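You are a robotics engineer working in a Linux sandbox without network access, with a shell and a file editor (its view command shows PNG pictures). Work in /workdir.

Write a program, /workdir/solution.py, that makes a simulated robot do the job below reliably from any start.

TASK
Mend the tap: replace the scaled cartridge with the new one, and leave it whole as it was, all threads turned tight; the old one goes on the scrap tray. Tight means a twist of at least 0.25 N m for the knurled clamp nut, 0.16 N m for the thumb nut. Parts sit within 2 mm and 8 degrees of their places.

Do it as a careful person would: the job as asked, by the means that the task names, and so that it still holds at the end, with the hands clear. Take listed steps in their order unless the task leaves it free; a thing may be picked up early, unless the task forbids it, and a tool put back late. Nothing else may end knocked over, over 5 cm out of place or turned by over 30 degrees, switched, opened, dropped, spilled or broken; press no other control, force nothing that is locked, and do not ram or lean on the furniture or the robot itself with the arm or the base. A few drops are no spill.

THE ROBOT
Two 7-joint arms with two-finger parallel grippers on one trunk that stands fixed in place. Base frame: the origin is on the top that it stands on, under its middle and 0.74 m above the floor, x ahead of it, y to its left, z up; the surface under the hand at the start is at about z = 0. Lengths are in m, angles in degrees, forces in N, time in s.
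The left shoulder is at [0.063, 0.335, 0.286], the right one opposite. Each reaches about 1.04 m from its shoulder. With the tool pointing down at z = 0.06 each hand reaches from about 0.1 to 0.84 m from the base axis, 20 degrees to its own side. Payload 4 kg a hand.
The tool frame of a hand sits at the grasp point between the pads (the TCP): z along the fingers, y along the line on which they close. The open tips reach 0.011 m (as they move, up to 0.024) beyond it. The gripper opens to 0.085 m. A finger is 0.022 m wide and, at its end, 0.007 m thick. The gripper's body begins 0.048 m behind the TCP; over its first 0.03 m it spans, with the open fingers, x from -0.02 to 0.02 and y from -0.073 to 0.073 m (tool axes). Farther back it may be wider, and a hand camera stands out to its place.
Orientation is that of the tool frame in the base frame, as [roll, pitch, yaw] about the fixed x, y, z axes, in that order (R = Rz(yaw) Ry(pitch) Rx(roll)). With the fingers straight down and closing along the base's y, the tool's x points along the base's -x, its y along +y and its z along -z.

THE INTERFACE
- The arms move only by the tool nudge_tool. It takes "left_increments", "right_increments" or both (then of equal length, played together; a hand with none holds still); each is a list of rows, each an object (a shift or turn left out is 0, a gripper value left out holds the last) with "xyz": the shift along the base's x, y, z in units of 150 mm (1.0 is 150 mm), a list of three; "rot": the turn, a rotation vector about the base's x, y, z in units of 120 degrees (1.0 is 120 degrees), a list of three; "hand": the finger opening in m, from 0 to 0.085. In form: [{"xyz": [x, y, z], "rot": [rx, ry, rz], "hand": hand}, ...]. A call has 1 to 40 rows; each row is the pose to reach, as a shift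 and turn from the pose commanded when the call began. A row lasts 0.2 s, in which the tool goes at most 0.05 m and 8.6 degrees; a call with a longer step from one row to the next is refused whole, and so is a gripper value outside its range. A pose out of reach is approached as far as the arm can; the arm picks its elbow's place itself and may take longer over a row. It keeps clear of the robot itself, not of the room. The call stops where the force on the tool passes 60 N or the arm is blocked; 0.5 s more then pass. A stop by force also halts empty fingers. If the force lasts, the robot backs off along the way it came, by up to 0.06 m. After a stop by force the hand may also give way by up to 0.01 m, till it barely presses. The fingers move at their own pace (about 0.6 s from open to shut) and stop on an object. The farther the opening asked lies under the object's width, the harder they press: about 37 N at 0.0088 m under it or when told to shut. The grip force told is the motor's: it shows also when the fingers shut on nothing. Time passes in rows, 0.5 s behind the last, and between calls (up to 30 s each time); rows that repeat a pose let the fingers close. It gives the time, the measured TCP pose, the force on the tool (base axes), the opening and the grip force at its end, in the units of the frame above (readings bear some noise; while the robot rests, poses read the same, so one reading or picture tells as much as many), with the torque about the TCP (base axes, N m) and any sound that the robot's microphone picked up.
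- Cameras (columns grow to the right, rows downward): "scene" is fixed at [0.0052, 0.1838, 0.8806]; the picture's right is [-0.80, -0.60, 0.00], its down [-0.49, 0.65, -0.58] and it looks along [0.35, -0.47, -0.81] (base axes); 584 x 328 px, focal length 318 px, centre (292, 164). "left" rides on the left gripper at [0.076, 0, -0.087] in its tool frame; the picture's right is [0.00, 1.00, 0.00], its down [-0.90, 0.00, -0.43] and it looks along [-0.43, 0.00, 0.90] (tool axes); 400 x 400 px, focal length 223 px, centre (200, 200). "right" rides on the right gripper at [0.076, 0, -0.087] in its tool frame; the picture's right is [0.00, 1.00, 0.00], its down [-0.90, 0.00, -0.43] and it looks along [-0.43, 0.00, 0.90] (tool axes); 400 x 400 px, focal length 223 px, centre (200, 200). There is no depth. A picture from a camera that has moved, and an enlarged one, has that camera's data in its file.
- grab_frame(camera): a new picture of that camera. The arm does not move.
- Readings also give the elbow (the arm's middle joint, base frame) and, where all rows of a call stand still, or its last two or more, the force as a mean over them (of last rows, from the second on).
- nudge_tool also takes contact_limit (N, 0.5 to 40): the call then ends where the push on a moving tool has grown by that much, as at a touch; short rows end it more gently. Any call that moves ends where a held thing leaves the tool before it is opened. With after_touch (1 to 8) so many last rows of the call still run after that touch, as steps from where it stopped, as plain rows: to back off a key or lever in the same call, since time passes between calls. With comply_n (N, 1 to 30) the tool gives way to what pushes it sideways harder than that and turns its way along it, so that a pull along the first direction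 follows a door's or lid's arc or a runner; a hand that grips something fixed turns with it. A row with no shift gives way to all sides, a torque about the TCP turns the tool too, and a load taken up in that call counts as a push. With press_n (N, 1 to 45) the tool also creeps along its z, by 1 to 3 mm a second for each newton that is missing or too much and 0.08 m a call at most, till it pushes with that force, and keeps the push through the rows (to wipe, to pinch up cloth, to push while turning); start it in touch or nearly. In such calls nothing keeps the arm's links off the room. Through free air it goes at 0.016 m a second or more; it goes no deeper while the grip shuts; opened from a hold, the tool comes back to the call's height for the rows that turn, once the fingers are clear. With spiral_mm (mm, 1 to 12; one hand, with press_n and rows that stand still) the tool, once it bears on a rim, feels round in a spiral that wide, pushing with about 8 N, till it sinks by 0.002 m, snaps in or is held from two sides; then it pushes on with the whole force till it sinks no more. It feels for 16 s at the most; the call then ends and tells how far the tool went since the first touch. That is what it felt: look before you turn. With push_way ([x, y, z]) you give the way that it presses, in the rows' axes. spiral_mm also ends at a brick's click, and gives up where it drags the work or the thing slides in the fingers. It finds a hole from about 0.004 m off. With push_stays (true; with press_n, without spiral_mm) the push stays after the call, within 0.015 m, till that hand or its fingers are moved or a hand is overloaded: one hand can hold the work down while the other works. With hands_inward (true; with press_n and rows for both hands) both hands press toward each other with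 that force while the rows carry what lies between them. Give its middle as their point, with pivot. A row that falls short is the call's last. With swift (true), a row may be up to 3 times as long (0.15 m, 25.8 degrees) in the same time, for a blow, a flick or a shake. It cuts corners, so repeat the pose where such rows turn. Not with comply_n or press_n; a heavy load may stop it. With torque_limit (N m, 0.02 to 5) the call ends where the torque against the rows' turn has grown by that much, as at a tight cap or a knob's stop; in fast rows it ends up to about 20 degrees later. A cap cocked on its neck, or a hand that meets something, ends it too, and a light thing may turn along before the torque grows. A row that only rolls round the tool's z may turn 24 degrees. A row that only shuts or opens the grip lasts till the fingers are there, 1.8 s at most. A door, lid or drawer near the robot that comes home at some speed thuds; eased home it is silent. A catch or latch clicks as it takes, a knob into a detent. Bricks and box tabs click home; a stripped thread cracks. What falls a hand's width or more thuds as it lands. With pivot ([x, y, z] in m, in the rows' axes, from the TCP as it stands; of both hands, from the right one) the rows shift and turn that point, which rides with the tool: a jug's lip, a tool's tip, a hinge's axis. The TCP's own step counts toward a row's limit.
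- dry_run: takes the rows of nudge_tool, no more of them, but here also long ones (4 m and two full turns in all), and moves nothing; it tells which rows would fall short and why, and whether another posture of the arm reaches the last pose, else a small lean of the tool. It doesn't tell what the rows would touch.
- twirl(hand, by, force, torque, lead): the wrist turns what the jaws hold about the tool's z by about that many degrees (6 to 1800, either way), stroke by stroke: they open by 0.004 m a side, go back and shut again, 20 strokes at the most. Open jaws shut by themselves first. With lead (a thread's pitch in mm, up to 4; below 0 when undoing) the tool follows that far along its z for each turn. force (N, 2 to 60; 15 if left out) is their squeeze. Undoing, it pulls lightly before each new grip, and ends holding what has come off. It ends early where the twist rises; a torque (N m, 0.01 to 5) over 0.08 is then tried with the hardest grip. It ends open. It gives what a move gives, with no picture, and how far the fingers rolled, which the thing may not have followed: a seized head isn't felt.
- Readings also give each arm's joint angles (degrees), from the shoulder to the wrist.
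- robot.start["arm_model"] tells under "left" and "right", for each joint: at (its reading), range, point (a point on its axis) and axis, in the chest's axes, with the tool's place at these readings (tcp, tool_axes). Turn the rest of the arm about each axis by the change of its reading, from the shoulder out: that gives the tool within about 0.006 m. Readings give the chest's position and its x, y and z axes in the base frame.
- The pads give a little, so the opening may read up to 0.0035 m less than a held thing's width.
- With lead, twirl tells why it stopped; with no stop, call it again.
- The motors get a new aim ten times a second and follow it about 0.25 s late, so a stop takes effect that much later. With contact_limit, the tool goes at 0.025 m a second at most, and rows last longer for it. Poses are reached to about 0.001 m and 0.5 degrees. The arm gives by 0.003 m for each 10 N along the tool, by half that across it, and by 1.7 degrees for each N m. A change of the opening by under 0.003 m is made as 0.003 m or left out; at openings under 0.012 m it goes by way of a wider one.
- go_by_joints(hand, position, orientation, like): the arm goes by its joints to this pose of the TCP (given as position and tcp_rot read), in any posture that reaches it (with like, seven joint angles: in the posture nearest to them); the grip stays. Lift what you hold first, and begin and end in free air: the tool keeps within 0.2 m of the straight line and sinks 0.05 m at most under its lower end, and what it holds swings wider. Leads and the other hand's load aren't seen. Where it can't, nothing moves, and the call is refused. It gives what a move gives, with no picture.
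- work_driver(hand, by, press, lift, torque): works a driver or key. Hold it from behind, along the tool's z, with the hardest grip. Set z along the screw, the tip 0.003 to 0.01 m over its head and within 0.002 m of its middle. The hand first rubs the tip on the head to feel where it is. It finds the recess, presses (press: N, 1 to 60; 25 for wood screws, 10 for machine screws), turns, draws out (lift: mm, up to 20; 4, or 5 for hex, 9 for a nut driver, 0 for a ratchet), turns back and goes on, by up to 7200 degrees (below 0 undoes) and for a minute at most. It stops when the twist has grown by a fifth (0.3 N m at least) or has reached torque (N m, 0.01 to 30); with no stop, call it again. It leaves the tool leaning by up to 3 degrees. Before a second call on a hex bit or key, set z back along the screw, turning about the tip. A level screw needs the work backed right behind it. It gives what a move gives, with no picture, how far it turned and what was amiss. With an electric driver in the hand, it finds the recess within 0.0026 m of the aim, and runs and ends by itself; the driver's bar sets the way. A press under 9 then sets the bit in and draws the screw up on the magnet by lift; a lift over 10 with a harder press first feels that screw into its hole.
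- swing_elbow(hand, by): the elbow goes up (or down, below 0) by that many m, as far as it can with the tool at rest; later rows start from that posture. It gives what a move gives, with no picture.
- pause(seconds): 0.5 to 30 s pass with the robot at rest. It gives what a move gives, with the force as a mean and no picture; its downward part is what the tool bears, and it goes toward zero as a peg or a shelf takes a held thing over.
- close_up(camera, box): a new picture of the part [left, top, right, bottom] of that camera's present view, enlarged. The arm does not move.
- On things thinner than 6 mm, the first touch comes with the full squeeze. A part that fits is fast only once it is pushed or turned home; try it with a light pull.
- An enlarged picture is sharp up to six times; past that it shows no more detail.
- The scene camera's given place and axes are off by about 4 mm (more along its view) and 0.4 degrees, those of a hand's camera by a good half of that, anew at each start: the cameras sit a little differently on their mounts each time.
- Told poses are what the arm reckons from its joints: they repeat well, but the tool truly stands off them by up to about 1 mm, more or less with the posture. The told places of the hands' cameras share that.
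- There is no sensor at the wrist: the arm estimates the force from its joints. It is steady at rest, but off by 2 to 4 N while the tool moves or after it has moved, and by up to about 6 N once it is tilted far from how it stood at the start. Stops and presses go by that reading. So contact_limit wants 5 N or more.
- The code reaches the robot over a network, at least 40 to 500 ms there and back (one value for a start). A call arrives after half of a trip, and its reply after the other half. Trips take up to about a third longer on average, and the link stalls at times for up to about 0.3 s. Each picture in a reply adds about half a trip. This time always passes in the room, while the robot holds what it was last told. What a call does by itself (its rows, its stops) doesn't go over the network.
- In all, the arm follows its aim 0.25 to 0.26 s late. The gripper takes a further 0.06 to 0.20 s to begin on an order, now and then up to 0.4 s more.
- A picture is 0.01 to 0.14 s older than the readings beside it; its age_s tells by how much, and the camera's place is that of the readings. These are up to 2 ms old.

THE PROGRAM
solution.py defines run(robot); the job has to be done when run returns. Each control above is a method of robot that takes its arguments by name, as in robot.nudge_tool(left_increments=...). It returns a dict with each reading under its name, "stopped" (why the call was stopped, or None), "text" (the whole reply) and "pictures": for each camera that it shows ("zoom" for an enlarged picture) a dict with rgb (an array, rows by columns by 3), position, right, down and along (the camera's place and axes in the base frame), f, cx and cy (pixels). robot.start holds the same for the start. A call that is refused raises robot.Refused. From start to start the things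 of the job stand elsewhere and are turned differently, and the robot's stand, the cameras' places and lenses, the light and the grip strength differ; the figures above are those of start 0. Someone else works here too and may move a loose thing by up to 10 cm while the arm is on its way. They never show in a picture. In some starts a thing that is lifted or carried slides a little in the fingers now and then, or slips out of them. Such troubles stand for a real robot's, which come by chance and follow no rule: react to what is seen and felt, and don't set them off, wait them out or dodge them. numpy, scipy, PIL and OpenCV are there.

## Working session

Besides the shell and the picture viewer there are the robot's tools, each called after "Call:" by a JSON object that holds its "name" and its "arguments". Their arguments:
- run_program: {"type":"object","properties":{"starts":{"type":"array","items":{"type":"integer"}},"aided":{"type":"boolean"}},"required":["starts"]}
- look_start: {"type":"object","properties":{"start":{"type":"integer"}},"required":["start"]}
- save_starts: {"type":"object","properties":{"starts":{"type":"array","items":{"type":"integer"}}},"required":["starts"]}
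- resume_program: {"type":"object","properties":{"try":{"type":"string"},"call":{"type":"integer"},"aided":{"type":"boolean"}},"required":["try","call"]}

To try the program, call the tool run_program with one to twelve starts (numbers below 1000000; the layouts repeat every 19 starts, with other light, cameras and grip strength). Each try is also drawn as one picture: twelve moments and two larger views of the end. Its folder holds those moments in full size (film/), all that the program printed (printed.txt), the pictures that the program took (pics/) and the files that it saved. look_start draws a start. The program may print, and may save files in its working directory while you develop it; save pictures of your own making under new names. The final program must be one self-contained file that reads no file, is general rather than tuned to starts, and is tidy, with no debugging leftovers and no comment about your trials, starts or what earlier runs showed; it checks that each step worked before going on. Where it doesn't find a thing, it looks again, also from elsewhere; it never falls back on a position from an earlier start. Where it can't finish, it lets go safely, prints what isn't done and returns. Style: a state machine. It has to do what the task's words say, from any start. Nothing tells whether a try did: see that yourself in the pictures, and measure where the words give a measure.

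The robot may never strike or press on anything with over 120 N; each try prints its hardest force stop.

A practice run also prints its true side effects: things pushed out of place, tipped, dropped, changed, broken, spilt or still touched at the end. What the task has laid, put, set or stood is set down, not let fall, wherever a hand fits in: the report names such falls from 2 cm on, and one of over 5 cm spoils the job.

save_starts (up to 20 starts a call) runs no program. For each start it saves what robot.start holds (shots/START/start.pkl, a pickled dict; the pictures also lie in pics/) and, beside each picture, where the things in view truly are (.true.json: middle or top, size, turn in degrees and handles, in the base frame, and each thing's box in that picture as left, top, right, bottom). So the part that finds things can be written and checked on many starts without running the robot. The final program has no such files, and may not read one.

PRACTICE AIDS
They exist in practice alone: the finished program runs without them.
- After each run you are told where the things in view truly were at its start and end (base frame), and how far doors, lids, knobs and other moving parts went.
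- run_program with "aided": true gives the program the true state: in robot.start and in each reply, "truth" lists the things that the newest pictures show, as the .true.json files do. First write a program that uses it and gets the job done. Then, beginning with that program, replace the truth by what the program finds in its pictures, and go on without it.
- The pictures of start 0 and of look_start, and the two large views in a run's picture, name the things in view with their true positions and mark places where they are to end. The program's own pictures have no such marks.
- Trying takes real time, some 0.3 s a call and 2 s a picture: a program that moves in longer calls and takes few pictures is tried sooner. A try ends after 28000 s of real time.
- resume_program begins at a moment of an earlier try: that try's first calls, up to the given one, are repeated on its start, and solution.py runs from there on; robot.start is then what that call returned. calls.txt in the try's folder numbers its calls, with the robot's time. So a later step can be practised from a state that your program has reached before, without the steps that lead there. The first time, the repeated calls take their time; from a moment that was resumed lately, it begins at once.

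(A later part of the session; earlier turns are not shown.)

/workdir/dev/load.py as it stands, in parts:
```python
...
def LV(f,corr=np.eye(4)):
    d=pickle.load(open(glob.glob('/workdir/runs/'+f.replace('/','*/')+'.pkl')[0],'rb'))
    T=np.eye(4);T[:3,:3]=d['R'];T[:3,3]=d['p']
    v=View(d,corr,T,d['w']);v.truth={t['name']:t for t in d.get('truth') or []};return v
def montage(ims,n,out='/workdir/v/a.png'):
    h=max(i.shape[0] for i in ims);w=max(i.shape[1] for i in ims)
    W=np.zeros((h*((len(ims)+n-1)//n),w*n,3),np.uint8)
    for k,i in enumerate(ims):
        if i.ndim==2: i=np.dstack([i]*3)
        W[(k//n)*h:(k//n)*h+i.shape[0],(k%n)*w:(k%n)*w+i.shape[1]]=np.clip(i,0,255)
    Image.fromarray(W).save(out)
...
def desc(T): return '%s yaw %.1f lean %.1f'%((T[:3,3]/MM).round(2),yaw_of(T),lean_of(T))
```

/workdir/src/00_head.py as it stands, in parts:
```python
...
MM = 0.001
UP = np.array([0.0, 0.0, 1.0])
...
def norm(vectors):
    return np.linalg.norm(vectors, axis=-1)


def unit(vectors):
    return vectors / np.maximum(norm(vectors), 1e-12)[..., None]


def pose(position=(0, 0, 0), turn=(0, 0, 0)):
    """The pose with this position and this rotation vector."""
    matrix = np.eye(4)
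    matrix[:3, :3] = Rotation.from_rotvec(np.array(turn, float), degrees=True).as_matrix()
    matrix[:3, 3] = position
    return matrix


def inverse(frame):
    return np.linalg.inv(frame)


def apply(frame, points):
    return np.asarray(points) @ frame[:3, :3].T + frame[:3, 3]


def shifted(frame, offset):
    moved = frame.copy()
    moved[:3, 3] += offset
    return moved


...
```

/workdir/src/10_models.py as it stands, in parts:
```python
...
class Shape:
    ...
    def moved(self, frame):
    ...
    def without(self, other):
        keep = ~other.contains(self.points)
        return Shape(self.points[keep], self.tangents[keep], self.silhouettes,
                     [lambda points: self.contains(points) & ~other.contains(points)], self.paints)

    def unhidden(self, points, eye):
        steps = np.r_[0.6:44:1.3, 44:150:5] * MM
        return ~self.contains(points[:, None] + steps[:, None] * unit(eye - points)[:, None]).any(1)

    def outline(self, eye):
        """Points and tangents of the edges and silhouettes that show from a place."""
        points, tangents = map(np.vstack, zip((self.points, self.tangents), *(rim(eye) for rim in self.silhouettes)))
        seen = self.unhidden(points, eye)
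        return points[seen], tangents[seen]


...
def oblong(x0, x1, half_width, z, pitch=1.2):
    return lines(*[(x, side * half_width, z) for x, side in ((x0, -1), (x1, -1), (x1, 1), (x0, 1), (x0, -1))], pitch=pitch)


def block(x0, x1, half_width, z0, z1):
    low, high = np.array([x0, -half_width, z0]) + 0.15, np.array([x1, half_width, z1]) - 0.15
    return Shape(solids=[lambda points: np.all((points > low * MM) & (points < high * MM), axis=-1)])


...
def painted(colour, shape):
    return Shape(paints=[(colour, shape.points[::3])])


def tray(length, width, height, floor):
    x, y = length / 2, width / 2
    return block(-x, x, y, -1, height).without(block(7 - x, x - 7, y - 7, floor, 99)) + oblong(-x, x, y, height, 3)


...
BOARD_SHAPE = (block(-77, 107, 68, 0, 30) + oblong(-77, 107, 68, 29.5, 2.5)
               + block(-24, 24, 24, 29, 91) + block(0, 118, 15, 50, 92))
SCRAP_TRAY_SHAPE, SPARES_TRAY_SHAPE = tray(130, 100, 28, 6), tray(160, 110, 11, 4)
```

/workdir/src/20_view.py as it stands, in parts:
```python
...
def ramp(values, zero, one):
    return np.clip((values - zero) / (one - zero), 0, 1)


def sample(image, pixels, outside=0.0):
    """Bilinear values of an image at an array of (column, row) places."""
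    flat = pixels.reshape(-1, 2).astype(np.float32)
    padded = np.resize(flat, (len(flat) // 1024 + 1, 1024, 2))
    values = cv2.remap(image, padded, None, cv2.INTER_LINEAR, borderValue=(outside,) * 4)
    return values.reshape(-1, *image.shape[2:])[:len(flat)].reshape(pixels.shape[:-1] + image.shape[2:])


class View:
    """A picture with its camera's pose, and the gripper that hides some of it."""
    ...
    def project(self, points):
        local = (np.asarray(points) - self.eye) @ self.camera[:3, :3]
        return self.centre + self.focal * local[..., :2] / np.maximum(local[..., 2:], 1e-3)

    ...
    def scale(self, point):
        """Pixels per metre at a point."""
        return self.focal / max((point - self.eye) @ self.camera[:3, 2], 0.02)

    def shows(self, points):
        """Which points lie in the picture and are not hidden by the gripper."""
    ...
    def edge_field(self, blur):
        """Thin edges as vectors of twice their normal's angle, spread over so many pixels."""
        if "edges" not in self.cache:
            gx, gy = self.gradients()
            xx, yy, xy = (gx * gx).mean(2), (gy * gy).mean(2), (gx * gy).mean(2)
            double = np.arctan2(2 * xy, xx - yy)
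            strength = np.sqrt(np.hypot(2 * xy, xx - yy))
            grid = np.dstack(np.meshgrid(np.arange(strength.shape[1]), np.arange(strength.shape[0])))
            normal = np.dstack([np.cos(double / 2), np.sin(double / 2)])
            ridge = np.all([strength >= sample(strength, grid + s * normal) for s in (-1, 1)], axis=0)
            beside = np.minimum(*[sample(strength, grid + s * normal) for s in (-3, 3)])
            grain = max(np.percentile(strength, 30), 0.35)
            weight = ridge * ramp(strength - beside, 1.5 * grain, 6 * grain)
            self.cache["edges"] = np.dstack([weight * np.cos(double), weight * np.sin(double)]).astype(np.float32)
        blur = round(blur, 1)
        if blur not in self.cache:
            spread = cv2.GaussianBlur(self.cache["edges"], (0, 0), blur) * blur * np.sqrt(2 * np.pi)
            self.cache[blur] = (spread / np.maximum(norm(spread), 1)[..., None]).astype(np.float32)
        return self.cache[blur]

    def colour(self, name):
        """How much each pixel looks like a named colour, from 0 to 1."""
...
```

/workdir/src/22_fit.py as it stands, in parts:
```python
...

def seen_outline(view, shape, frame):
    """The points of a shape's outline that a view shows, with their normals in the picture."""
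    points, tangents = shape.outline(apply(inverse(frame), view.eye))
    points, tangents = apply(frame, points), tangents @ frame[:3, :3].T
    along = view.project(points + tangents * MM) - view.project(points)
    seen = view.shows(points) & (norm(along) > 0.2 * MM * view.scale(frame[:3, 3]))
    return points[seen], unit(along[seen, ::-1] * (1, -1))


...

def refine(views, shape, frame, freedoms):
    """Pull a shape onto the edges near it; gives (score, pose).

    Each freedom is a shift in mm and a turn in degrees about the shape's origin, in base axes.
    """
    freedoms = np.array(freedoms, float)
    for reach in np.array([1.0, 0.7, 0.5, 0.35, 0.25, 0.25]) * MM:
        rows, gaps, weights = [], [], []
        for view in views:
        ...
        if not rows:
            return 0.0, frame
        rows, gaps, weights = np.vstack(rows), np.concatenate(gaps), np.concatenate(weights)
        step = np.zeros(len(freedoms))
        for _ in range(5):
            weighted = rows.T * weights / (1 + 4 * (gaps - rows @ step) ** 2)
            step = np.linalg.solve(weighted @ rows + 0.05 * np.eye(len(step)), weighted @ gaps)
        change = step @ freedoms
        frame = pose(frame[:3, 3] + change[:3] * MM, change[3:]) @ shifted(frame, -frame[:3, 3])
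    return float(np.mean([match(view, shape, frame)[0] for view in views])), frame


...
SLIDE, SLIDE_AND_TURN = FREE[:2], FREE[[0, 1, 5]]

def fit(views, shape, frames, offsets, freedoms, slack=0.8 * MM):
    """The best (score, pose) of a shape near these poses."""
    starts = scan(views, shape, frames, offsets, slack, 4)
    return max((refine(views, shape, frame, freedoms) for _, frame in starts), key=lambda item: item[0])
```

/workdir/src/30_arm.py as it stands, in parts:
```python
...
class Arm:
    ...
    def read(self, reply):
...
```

View /workdir/v/a.png

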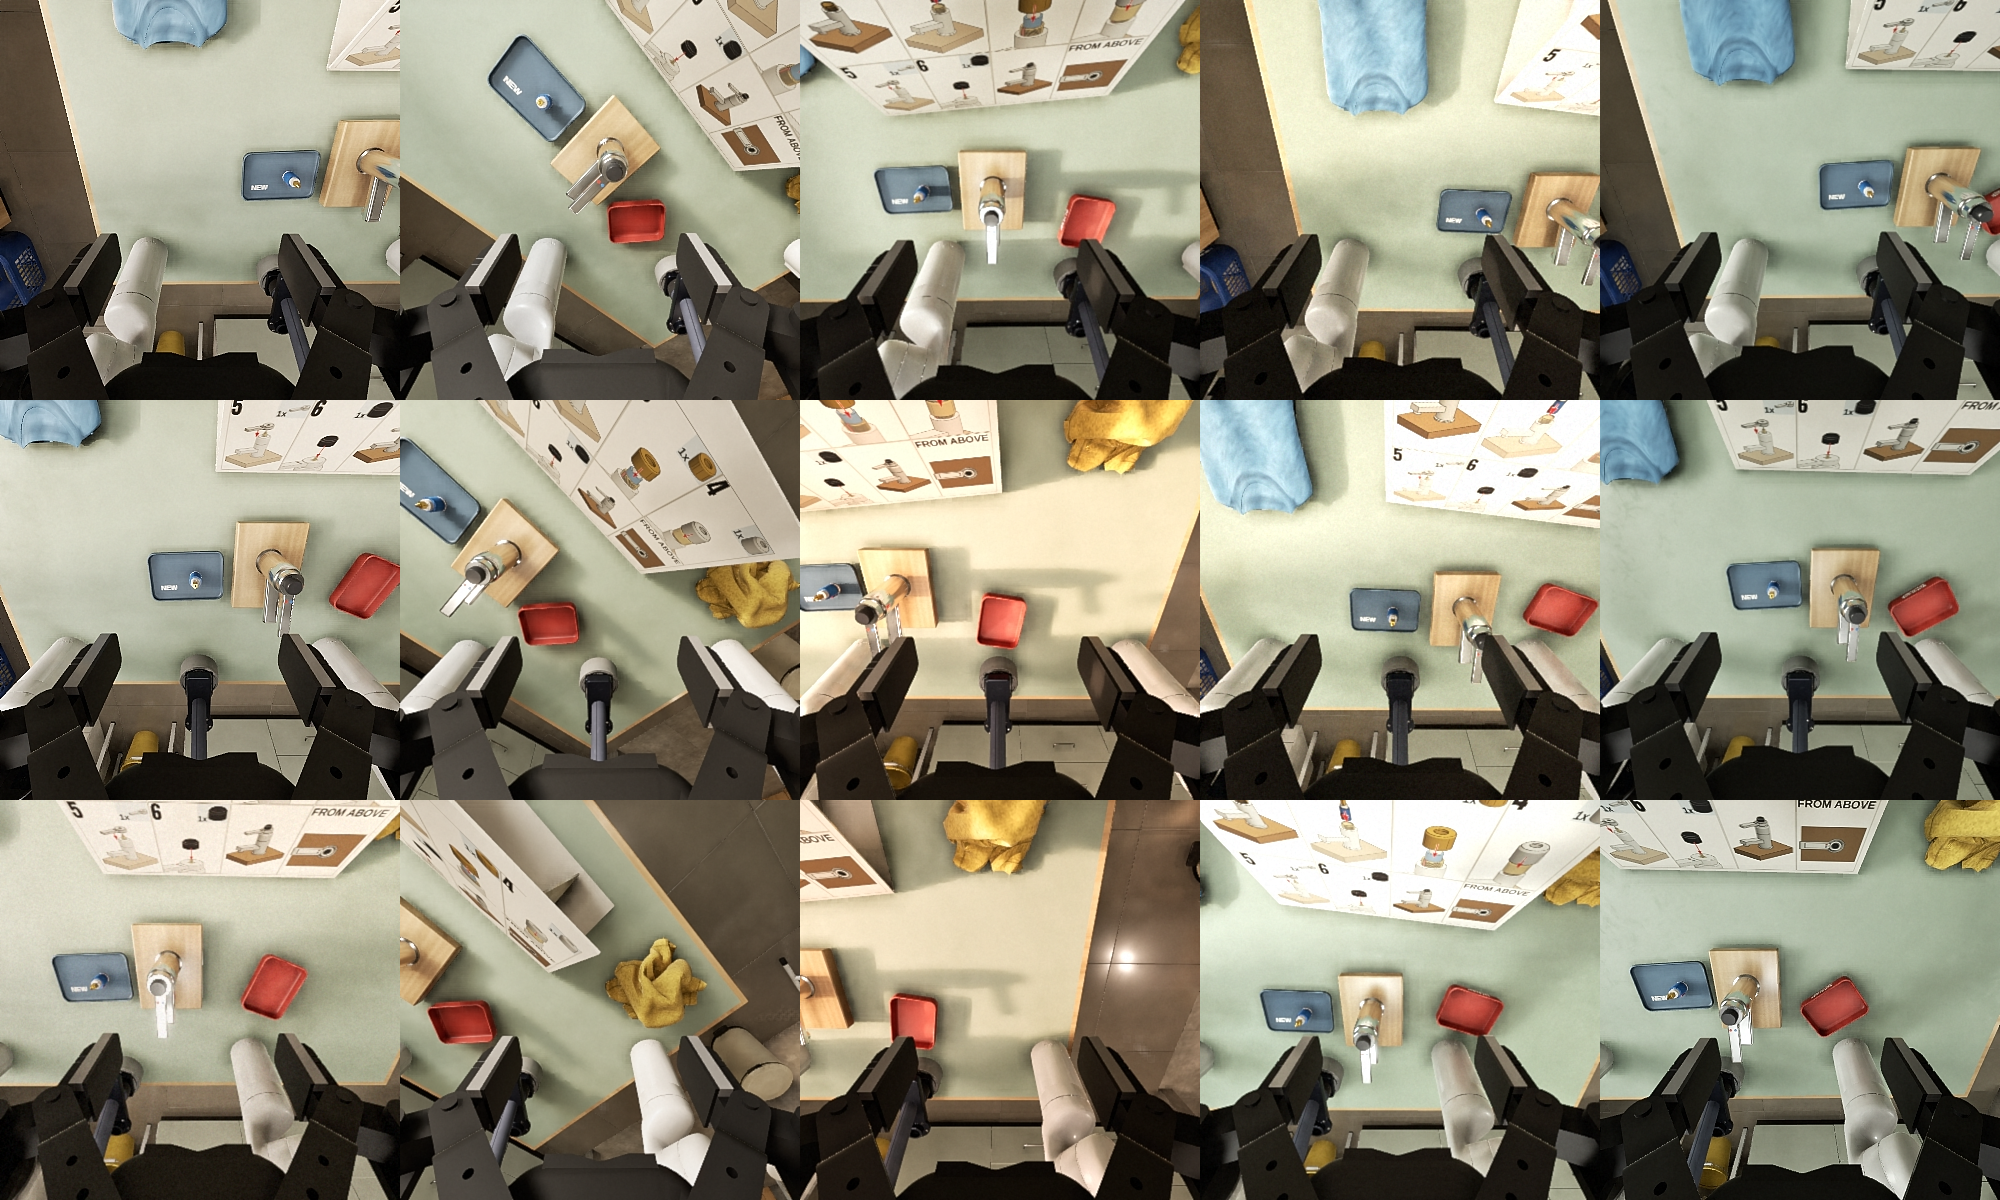

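```bash
cd /workdir && cat > /tmp/t.py <<'EOF'
exec(open('/workdir/dev/load.py').read())
ims=[]
for k,n,c,yaw in ((2,'mid',(0.499,-0.013),-136),(2,'left',(0.499,-0.013),-136),(8,'right',(0.491,-0.192),-96)):
    v=LV('016_start%d/sv_%s'%(k,n));T=pose((*c,0),UP*(yaw-90))
    F=T@pose((0.0965,0,0.002),(0,62,0))
    a,b=np.meshgrid(np.arange(-230,230),np.arange(320,-30,-1))
    P=apply(F,np.dstack([-b,a,0*a])*MM);ims.append(sample(v.rgb,v.project(P)))
for k,c,yaw in ((0,(0.561,-0.24),-91),(9,(0.565,-0.096),-91),(3,(0.512,0.212),-85)):
    d=pickle.load(open('/workdir/shots/%d/start.pkl'%k,'rb'));v=View(d['pictures']['scene'],np.eye(4),np.eye(4),0.08);T=pose((*c,0),UP*(yaw-90))
    P=apply(T@pose((0.0965,0,0.002),(0,62,0)),np.dstack([-b,a,0*a])*MM);ims.append(sample(v.rgb,v.project(P)))
for i in ims:
    for y in range(20,330,50): i[y,:12]=(255,0,0)
montage(ims,3)
EOF
python /tmp/t.py
```

```text
(no output)
```

View /workdir/v/a.png

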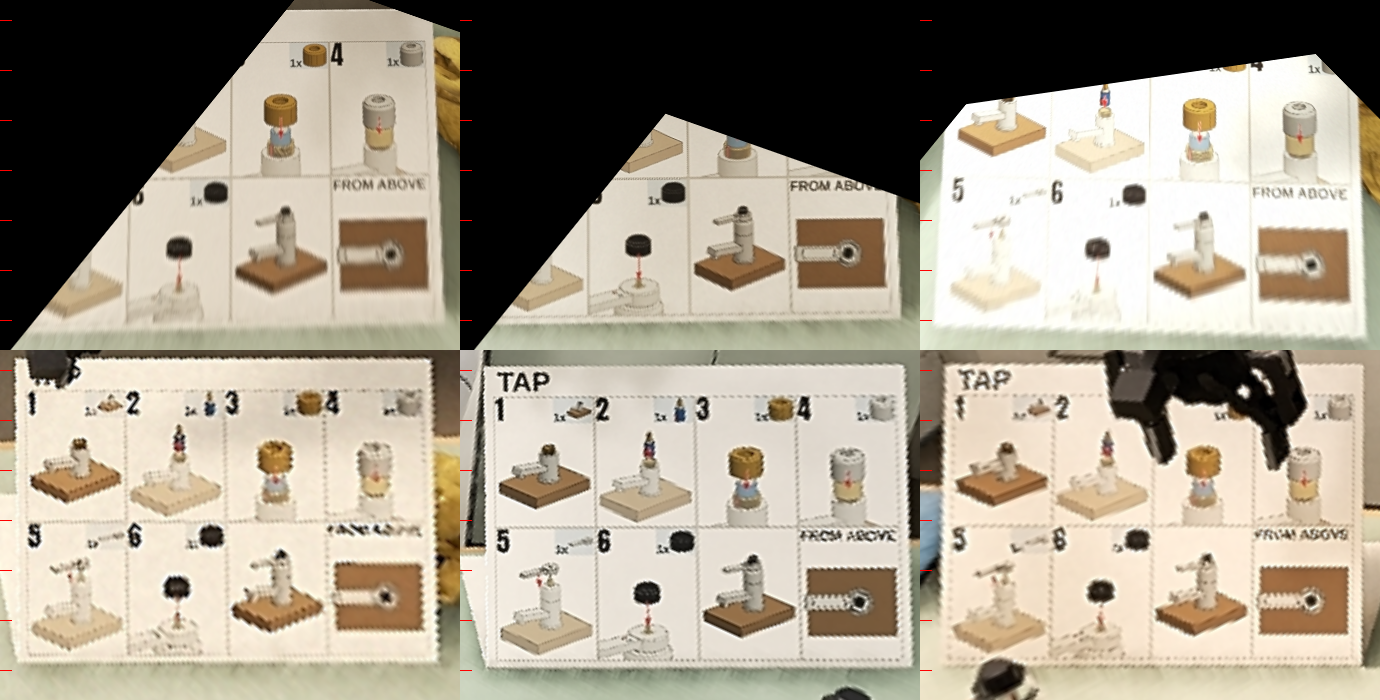

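```bash
cd /workdir && python - <<'EOF'
s=open('src/10_models.py').read()
s=s.replace('''    def outline(self, eye):
        """Points and tangents of the edges and silhouettes that show from a place."""
        points, tangents = map(np.vstack, zip((self.points, self.tangents), *(rim(eye) for rim in self.silhouettes)))
        seen = self.unhidden(points, eye)
''','''    def outline(self, eye, every=1):
        """Points and tangents of the edges and silhouettes that show from a place."""
        pieces = [(self.points, self.tangents)] + [rim(eye) for rim in self.silhouettes]
        points, tangents = (np.vstack(arrays)[::every] for arrays in zip(*pieces))
        seen = self.unhidden(points, eye)
''')
s=s.replace('''def tray(length, width, height, floor):
    x, y = length / 2, width / 2
    return block(-x, x, y, -1, height).without(block(7 - x, x - 7, y - 7, floor, 99)) + oblong(-x, x, y, height, 3)
''','''def tray(colour, length, width, height, floor):
    x, y = length / 2, width / 2
    return (block(-x, x, y, -1, height).without(block(7 - x, x - 7, y - 7, floor, 99)) + oblong(-x, x, y, height, 2)
            + painted(colour, oblong(20 - x, x - 20, y - 20, floor, 3)))
''')
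s=s.replace('''SCRAP_TRAY_SHAPE, SPARES_TRAY_SHAPE = tray(130, 100, 28, 6), tray(160, 110, 11, 4)
''','''SCRAP_TRAY_SHAPE, SPARES_TRAY_SHAPE = tray("red", 130, 100, 28, 6), tray("blue", 160, 110, 11, 4)
LEAFLET_SHAPE = (block(-305, 0, 210, -120, 0) + oblong(-303, -3, 210, 0, 4)
                 + oblong(-102, -33, 44, 0, 2).moved(pose((0, 0.159, 0)))).moved(pose(turn=(0, 62, 0)))


''')
open('src/10_models.py','w').write(s)
s=open('src/22_fit.py').read()
a=s.index('def seen_outline'); b=s.index('def refine')
s=s[:a]+'''def seen_outline(view, shape, frame, every=1):
    """The points of a shape's outline that a view shows, with their normals in the picture."""
    points, tangents = shape.outline(apply(inverse(frame), view.eye), every)
    points, tangents = apply(frame, points), tangents @ frame[:3, :3].T
    along = view.project(points + tangents * MM) - view.project(points)
    seen = view.shows(points) & (norm(along) > 0.2 * MM * view.scale(frame[:3, 3]))
    return points[seen], unit(along[seen, ::-1] * (1, -1))


def match(views, shape, frame, offsets=np.zeros((1, 3)), slack=0.2 * MM, every=1):
    """How well the views show the shape at each of these offsets from a pose, from 0 to 1."""
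    edges, count, colours = np.zeros(len(offsets)), 50 / every, []
    for view in views:
        points, normals = seen_outline(view, shape, frame, every)
        if not len(points):
            continue
        nx, ny = normals.T
        found = sample(view.edge_field(slack * view.scale(points.mean(0))), view.project(points + offsets[:, None]))
        edges += found[..., 0] @ (nx * nx - ny * ny) + found[..., 1] @ (2 * nx * ny)
        count += len(points)
        for name, patch in shape.paints:
            patch = apply(frame, patch[shape.unhidden(patch, apply(inverse(frame), view.eye))])
            patch = patch[view.shows(patch)]
            if len(patch) > 2:
                colours.append(sample(view.colour(name), view.project(patch + offsets[:, None])).mean(1))
    return edges / count * (0.5 + 0.5 * ramp(np.mean(colours, axis=0), 0.05, 0.5) if colours else 1)


def grid(reach, pitch, first=(1, 0, 0), second=(0, 1, 0)):
    """Offsets on a square grid along two directions."""
    steps = np.arange(-round(reach / pitch), round(reach / pitch) + 1) * pitch
    return (steps[:, None, None] * np.array(first) + steps[:, None] * np.array(second)).reshape(-1, 3)


def turned_by(frame, turn):
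    """A pose turned about its own origin by a rotation vector in base axes."""
    return pose(frame[:3, 3], turn) @ shifted(frame, -frame[:3, 3])


def yawed(frame, angles):
    return [turned_by(frame, UP * angle) for angle in angles]


def best_first(found):
    return sorted(found, key=lambda item: -item[0])


def scan(views, shape, frames, offsets, slack, count):
    """The best few (score, pose) among these poses shifted by these offsets."""
    found = []
    for frame in frames:
        scores = match(views, shape, frame, offsets, slack, every=3)
        for _ in range(min(count, 3)):
            best = scores.argmax()
            found.append((scores[best], shifted(frame, offsets[best])))
            scores[norm(offsets - offsets[best]) < 3 * slack] = -1
    return best_first(found)[:count]


'''+s[b:]
s=s.replace('''        frame = pose(frame[:3, 3] + change[:3] * MM, change[3:]) @ shifted(frame, -frame[:3, 3])
    return float(np.mean([match(view, shape, frame)[0] for view in views])), frame
''','''        frame = shifted(turned_by(frame, change[3:]), change[:3] * MM)
    return float(match(views, shape, frame)[0]), frame
''')
a=s.index('def fit(')
s=s[:a]+'''def fit(views, shape, frames, offsets, freedoms=SLIDE_AND_TURN, slack=0.8 * MM):
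    """The best (score, pose) of a shape near these poses."""
    return best_first(refine(views, shape, frame, freedoms) for _, frame in scan(views, shape, frames, offsets, slack, 4))[0]


def hunt(views, shape, frames, reach, slack, yaw_step, count=8):
    """Likely (score, pose) of a shape anywhere within reach of these poses, best first."""
    found = []
    for _, frame in scan(views, shape, frames, grid(reach, 1.5 * slack), slack, count):
        for part in (2, 4):
            frames = yawed(frame, np.array([-0.5, 0, 0.5]) * yaw_step / part * 1.4)
            frame = scan(views, shape, frames, grid(4 * slack / part, slack / part), slack / part, 1)[0][1]
        found.append(refine(views, shape, frame, SLIDE_AND_TURN))
    return best_first(found)


'''
open('src/22_fit.py','w').write(s)
s=open('src/20_view.py').read()
s=s.replace("        blur = round(blur, 1)\n","        blur = 0.9 * 1.2 ** round(np.log(np.clip(blur / 0.9, 1, 12)) / np.log(1.2))\n")
s=s.rstrip()+'''

    def bare(self):
        """Which pixels show the bare table: the largest light patch without edges."""
        if "bare" not in self.cache:
            tones = cv2.GaussianBlur(np.log(self.rgb + 20), (0, 0), 1.2)
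            gx, gy = (cv2.Sobel(tones, cv2.CV_32F, *order, scale=1 / 8) for order in ((1, 0), (0, 1)))
            edges = (np.hypot(gx.mean(2), gy.mean(2)) > 0.03) | (np.hypot(gx.std(2), gy.std(2)) > 0.006)
            light = tones.mean(2) > np.percentile(tones.mean(2), 70) - 0.6
            _, labels, sizes, _ = cv2.connectedComponentsWithStats(cv2.erode((light & ~edges).astype(np.uint8), np.ones((5, 5))))
            self.cache["bare"] = (labels == 1 + sizes[1:, cv2.CC_STAT_AREA].argmax()).astype(np.float32)
        return self.cache["bare"]


'''
open('src/20_view.py','w').write(s)
EOF
cat > dev/s1.py <<'EOF'
exec(open('/workdir/dev/load.py').read())
import time
ims=[]
for k in (0,2,3,5,6,8,9):
    V=[LV('016_start%d/sv_%s'%(k,n)) for n in ('left','mid','right')]
    t=time.time()
    tiles=[pose((x,y,0)) for x in (0.2,0.4) for y in (-.3,-.1,.1,.3)]
    r=hunt(V,BOARD_SHAPE,[f for t_ in tiles for f in yawed(t_,range(90,270,9))],0.1,0.006,9)
    T=r[0][1];print(k,'board',[round(x[0],2) for x in r[:8]],desc(T),round(time.time()-t,1))
    out=[(BOARD_SHAPE,T)]
    for sh in (SCRAP_TRAY_SHAPE,SPARES_TRAY_SHAPE):
        r=hunt(V,sh,[f for o in grid(0.22,0.22) for f in yawed(shifted(T,o),range(0,180,12))],0.11,0.006,12);out.append((sh,r[0][1]))
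        print('   tray',[round(x[0],2) for x in r[:8]],desc(r[0][1]),round(time.time()-t,1))
    r=hunt(V,LEAFLET_SHAPE,[f@pose((-0.22,0,0)) for f in yawed(T,range(-48,49,4))],0.16,0.008,4);out.append((LEAFLET_SHAPE,r[0][1]))
    print('   leaf',[round(x[0],2) for x in r[:8]],desc(r[0][1]@pose((-0.0965,0,0))),round(time.time()-t,1))
    v=V[1];im=v.rgb*(0.5+0.5*v.bare()[...,None])
    for sh,F in out:
        for u in v.project(seen_outline(v,sh,F)[0]): cv2.circle(im,(int(u[0]+.5),int(u[1]+.5)),0,(255,0,255),-1)
    ims.append(im)
    if k in (2,3,8): ims.append(V[2].rgb*(0.5+0.5*V[2].bare()[...,None]))
montage(ims,5)
EOF
python dev/s1.py
```

```text
0 board [0.49, 0.49, 0.49, 0.48, 0.36, 0.33, 0.33, 0.33] [ 307.55 -137.75    0.  ] yaw 180.0 lean 0.0 2.9
   tray [0.47, 0.47, 0.45, 0.44, 0.42, 0.42, 0.38, 0.27] [ 250.54 -362.2     0.  ] yaw -19.4 lean 0.0 5.6
   tray [0.3, 0.3, 0.3, 0.3, 0.3, 0.18, 0.17, 0.17] [270.33  28.17   0.  ] yaw -88.0 lean 0.0 8.8
   leaf [0.51, 0.46, 0.37, 0.29, 0.25, 0.24, 0.23, 0.19] [ 561.72 -238.31    0.  ] yaw 178.8 lean 0.0 10.1
2 board [0.6, 0.6, 0.6, 0.6, 0.33, 0.32, 0.29, 0.26] [329.28 184.14   0.  ] yaw 134.8 lean 0.0 2.5
   tray [0.53, 0.53, 0.53, 0.42, 0.42, 0.4, 0.34, 0.29] [158.41 115.95   0.  ] yaw -87.0 lean 0.0 5.1
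   tray [0.3, 0.3, 0.3, 0.28, 0.28, 0.2, 0.2, 0.17] [434.24 315.41   0.  ] yaw -136.5 lean 0.0 8.2
   leaf [0.52, 0.51, 0.45, 0.37, 0.33, 0.33, 0.24, 0.23] [503.24  -5.52   0.  ] yaw 134.6 lean 0.0 9.9
3 board [0.55, 0.55, 0.55, 0.55, 0.49, 0.33, 0.28, 0.19] [255.54 215.97   0.  ] yaw 179.9 lean 0.0 2.8
   tray [0.53, 0.53, 0.53, 0.53, 0.53, 0.41, 0.41, 0.26] [164.71  -3.36   0.  ] yaw -9.2 lean 0.0 5.5
   tray [0.26, 0.26, 0.22, 0.22, 0.17, 0.15, 0.15, 0.14] [241.06 390.06   0.  ] yaw -87.5 lean 0.0 8.5
   leaf [0.47, 0.46, 0.46, 0.38, 0.36, 0.27, 0.23, 0.19] [509.87 221.66   0.  ] yaw -174.4 lean 0.0 10.1
5 board [0.51, 0.51, 0.51, 0.48, 0.47, 0.35, 0.34, 0.33] [256.87 -88.97   0.  ] yaw -179.9 lean 0.0 2.9
   tray [0.42, 0.42, 0.42, 0.42, 0.4, 0.36, 0.31, 0.17] [ 260.99 -247.95    0.  ] yaw -151.7 lean 0.0 5.9
   tray [0.37, 0.37, 0.37, 0.37, 0.37, 0.37, 0.23, 0.15] [225.96  89.16   0.  ] yaw -88.6 lean 0.0 9.4
   leaf [0.43, 0.34, 0.32, 0.29, 0.24, 0.22, 0.22, 0.18] [ 510.75 -157.2     0.  ] yaw 179.3 lean 0.0 11.0
6 board [0.46, 0.46, 0.46, 0.46, 0.39, 0.27, 0.26, 0.21] [ 256.67 -186.62    0.  ] yaw 179.6 lean 0.0 2.9
   tray [0.41, 0.41, 0.41, 0.41, 0.41, 0.4, 0.31, 0.31] [ 216.13 -441.5     0.  ] yaw -170.5 lean 0.0 5.6
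   tray [0.57, 0.57, 0.47, 0.47, 0.44, 0.44, 0.44, 0.44] [249.97  -5.63   0.  ] yaw -96.4 lean 0.0 8.7
   leaf [0.47, 0.47, 0.47, 0.29, 0.29, 0.26, 0.26, 0.22] [ 502.   -236.54    0.  ] yaw -170.8 lean 0.0 10.1
8 board [0.42, 0.42, 0.42, 0.36, 0.35, 0.33, 0.32, 0.3] [ 203.71 -140.95    0.  ] yaw 178.4 lean 0.0 2.8
   tray [0.44, 0.42, 0.42, 0.41, 0.4, 0.4, 0.4, 0.4] [ 192.61 -365.2     0.  ] yaw -109.2 lean 0.0 5.7
   tray [0.41, 0.41, 0.41, 0.41, 0.41, 0.41, 0.36, 0.18] [187.56  35.38   0.  ] yaw -91.8 lean 0.0 9.2
   leaf [0.4, 0.4, 0.4, 0.4, 0.35, 0.27, 0.26, 0.26] [ 490.17 -184.89    0.  ] yaw 172.7 lean 0.0 10.8
9 board [0.62, 0.62, 0.53, 0.37, 0.37, 0.35, 0.32, 0.32] [256.82 -87.42   0.  ] yaw 180.0 lean 0.0 2.3
   tray [0.52, 0.52, 0.52, 0.52, 0.52, 0.52, 0.5, 0.29] [ 201.85 -276.31    0.  ] yaw -54.6 lean 0.0 4.7
   tray [0.61, 0.61, 0.61, 0.61, 0.61, 0.59, 0.51, 0.51] [249.85  80.27   0.  ] yaw -86.8 lean 0.0 7.8
   leaf [0.58, 0.58, 0.58, 0.45, 0.42, 0.42, 0.27, 0.24] [565.88 -89.14   0.  ] yaw 179.1 lean 0.0 9.1
```

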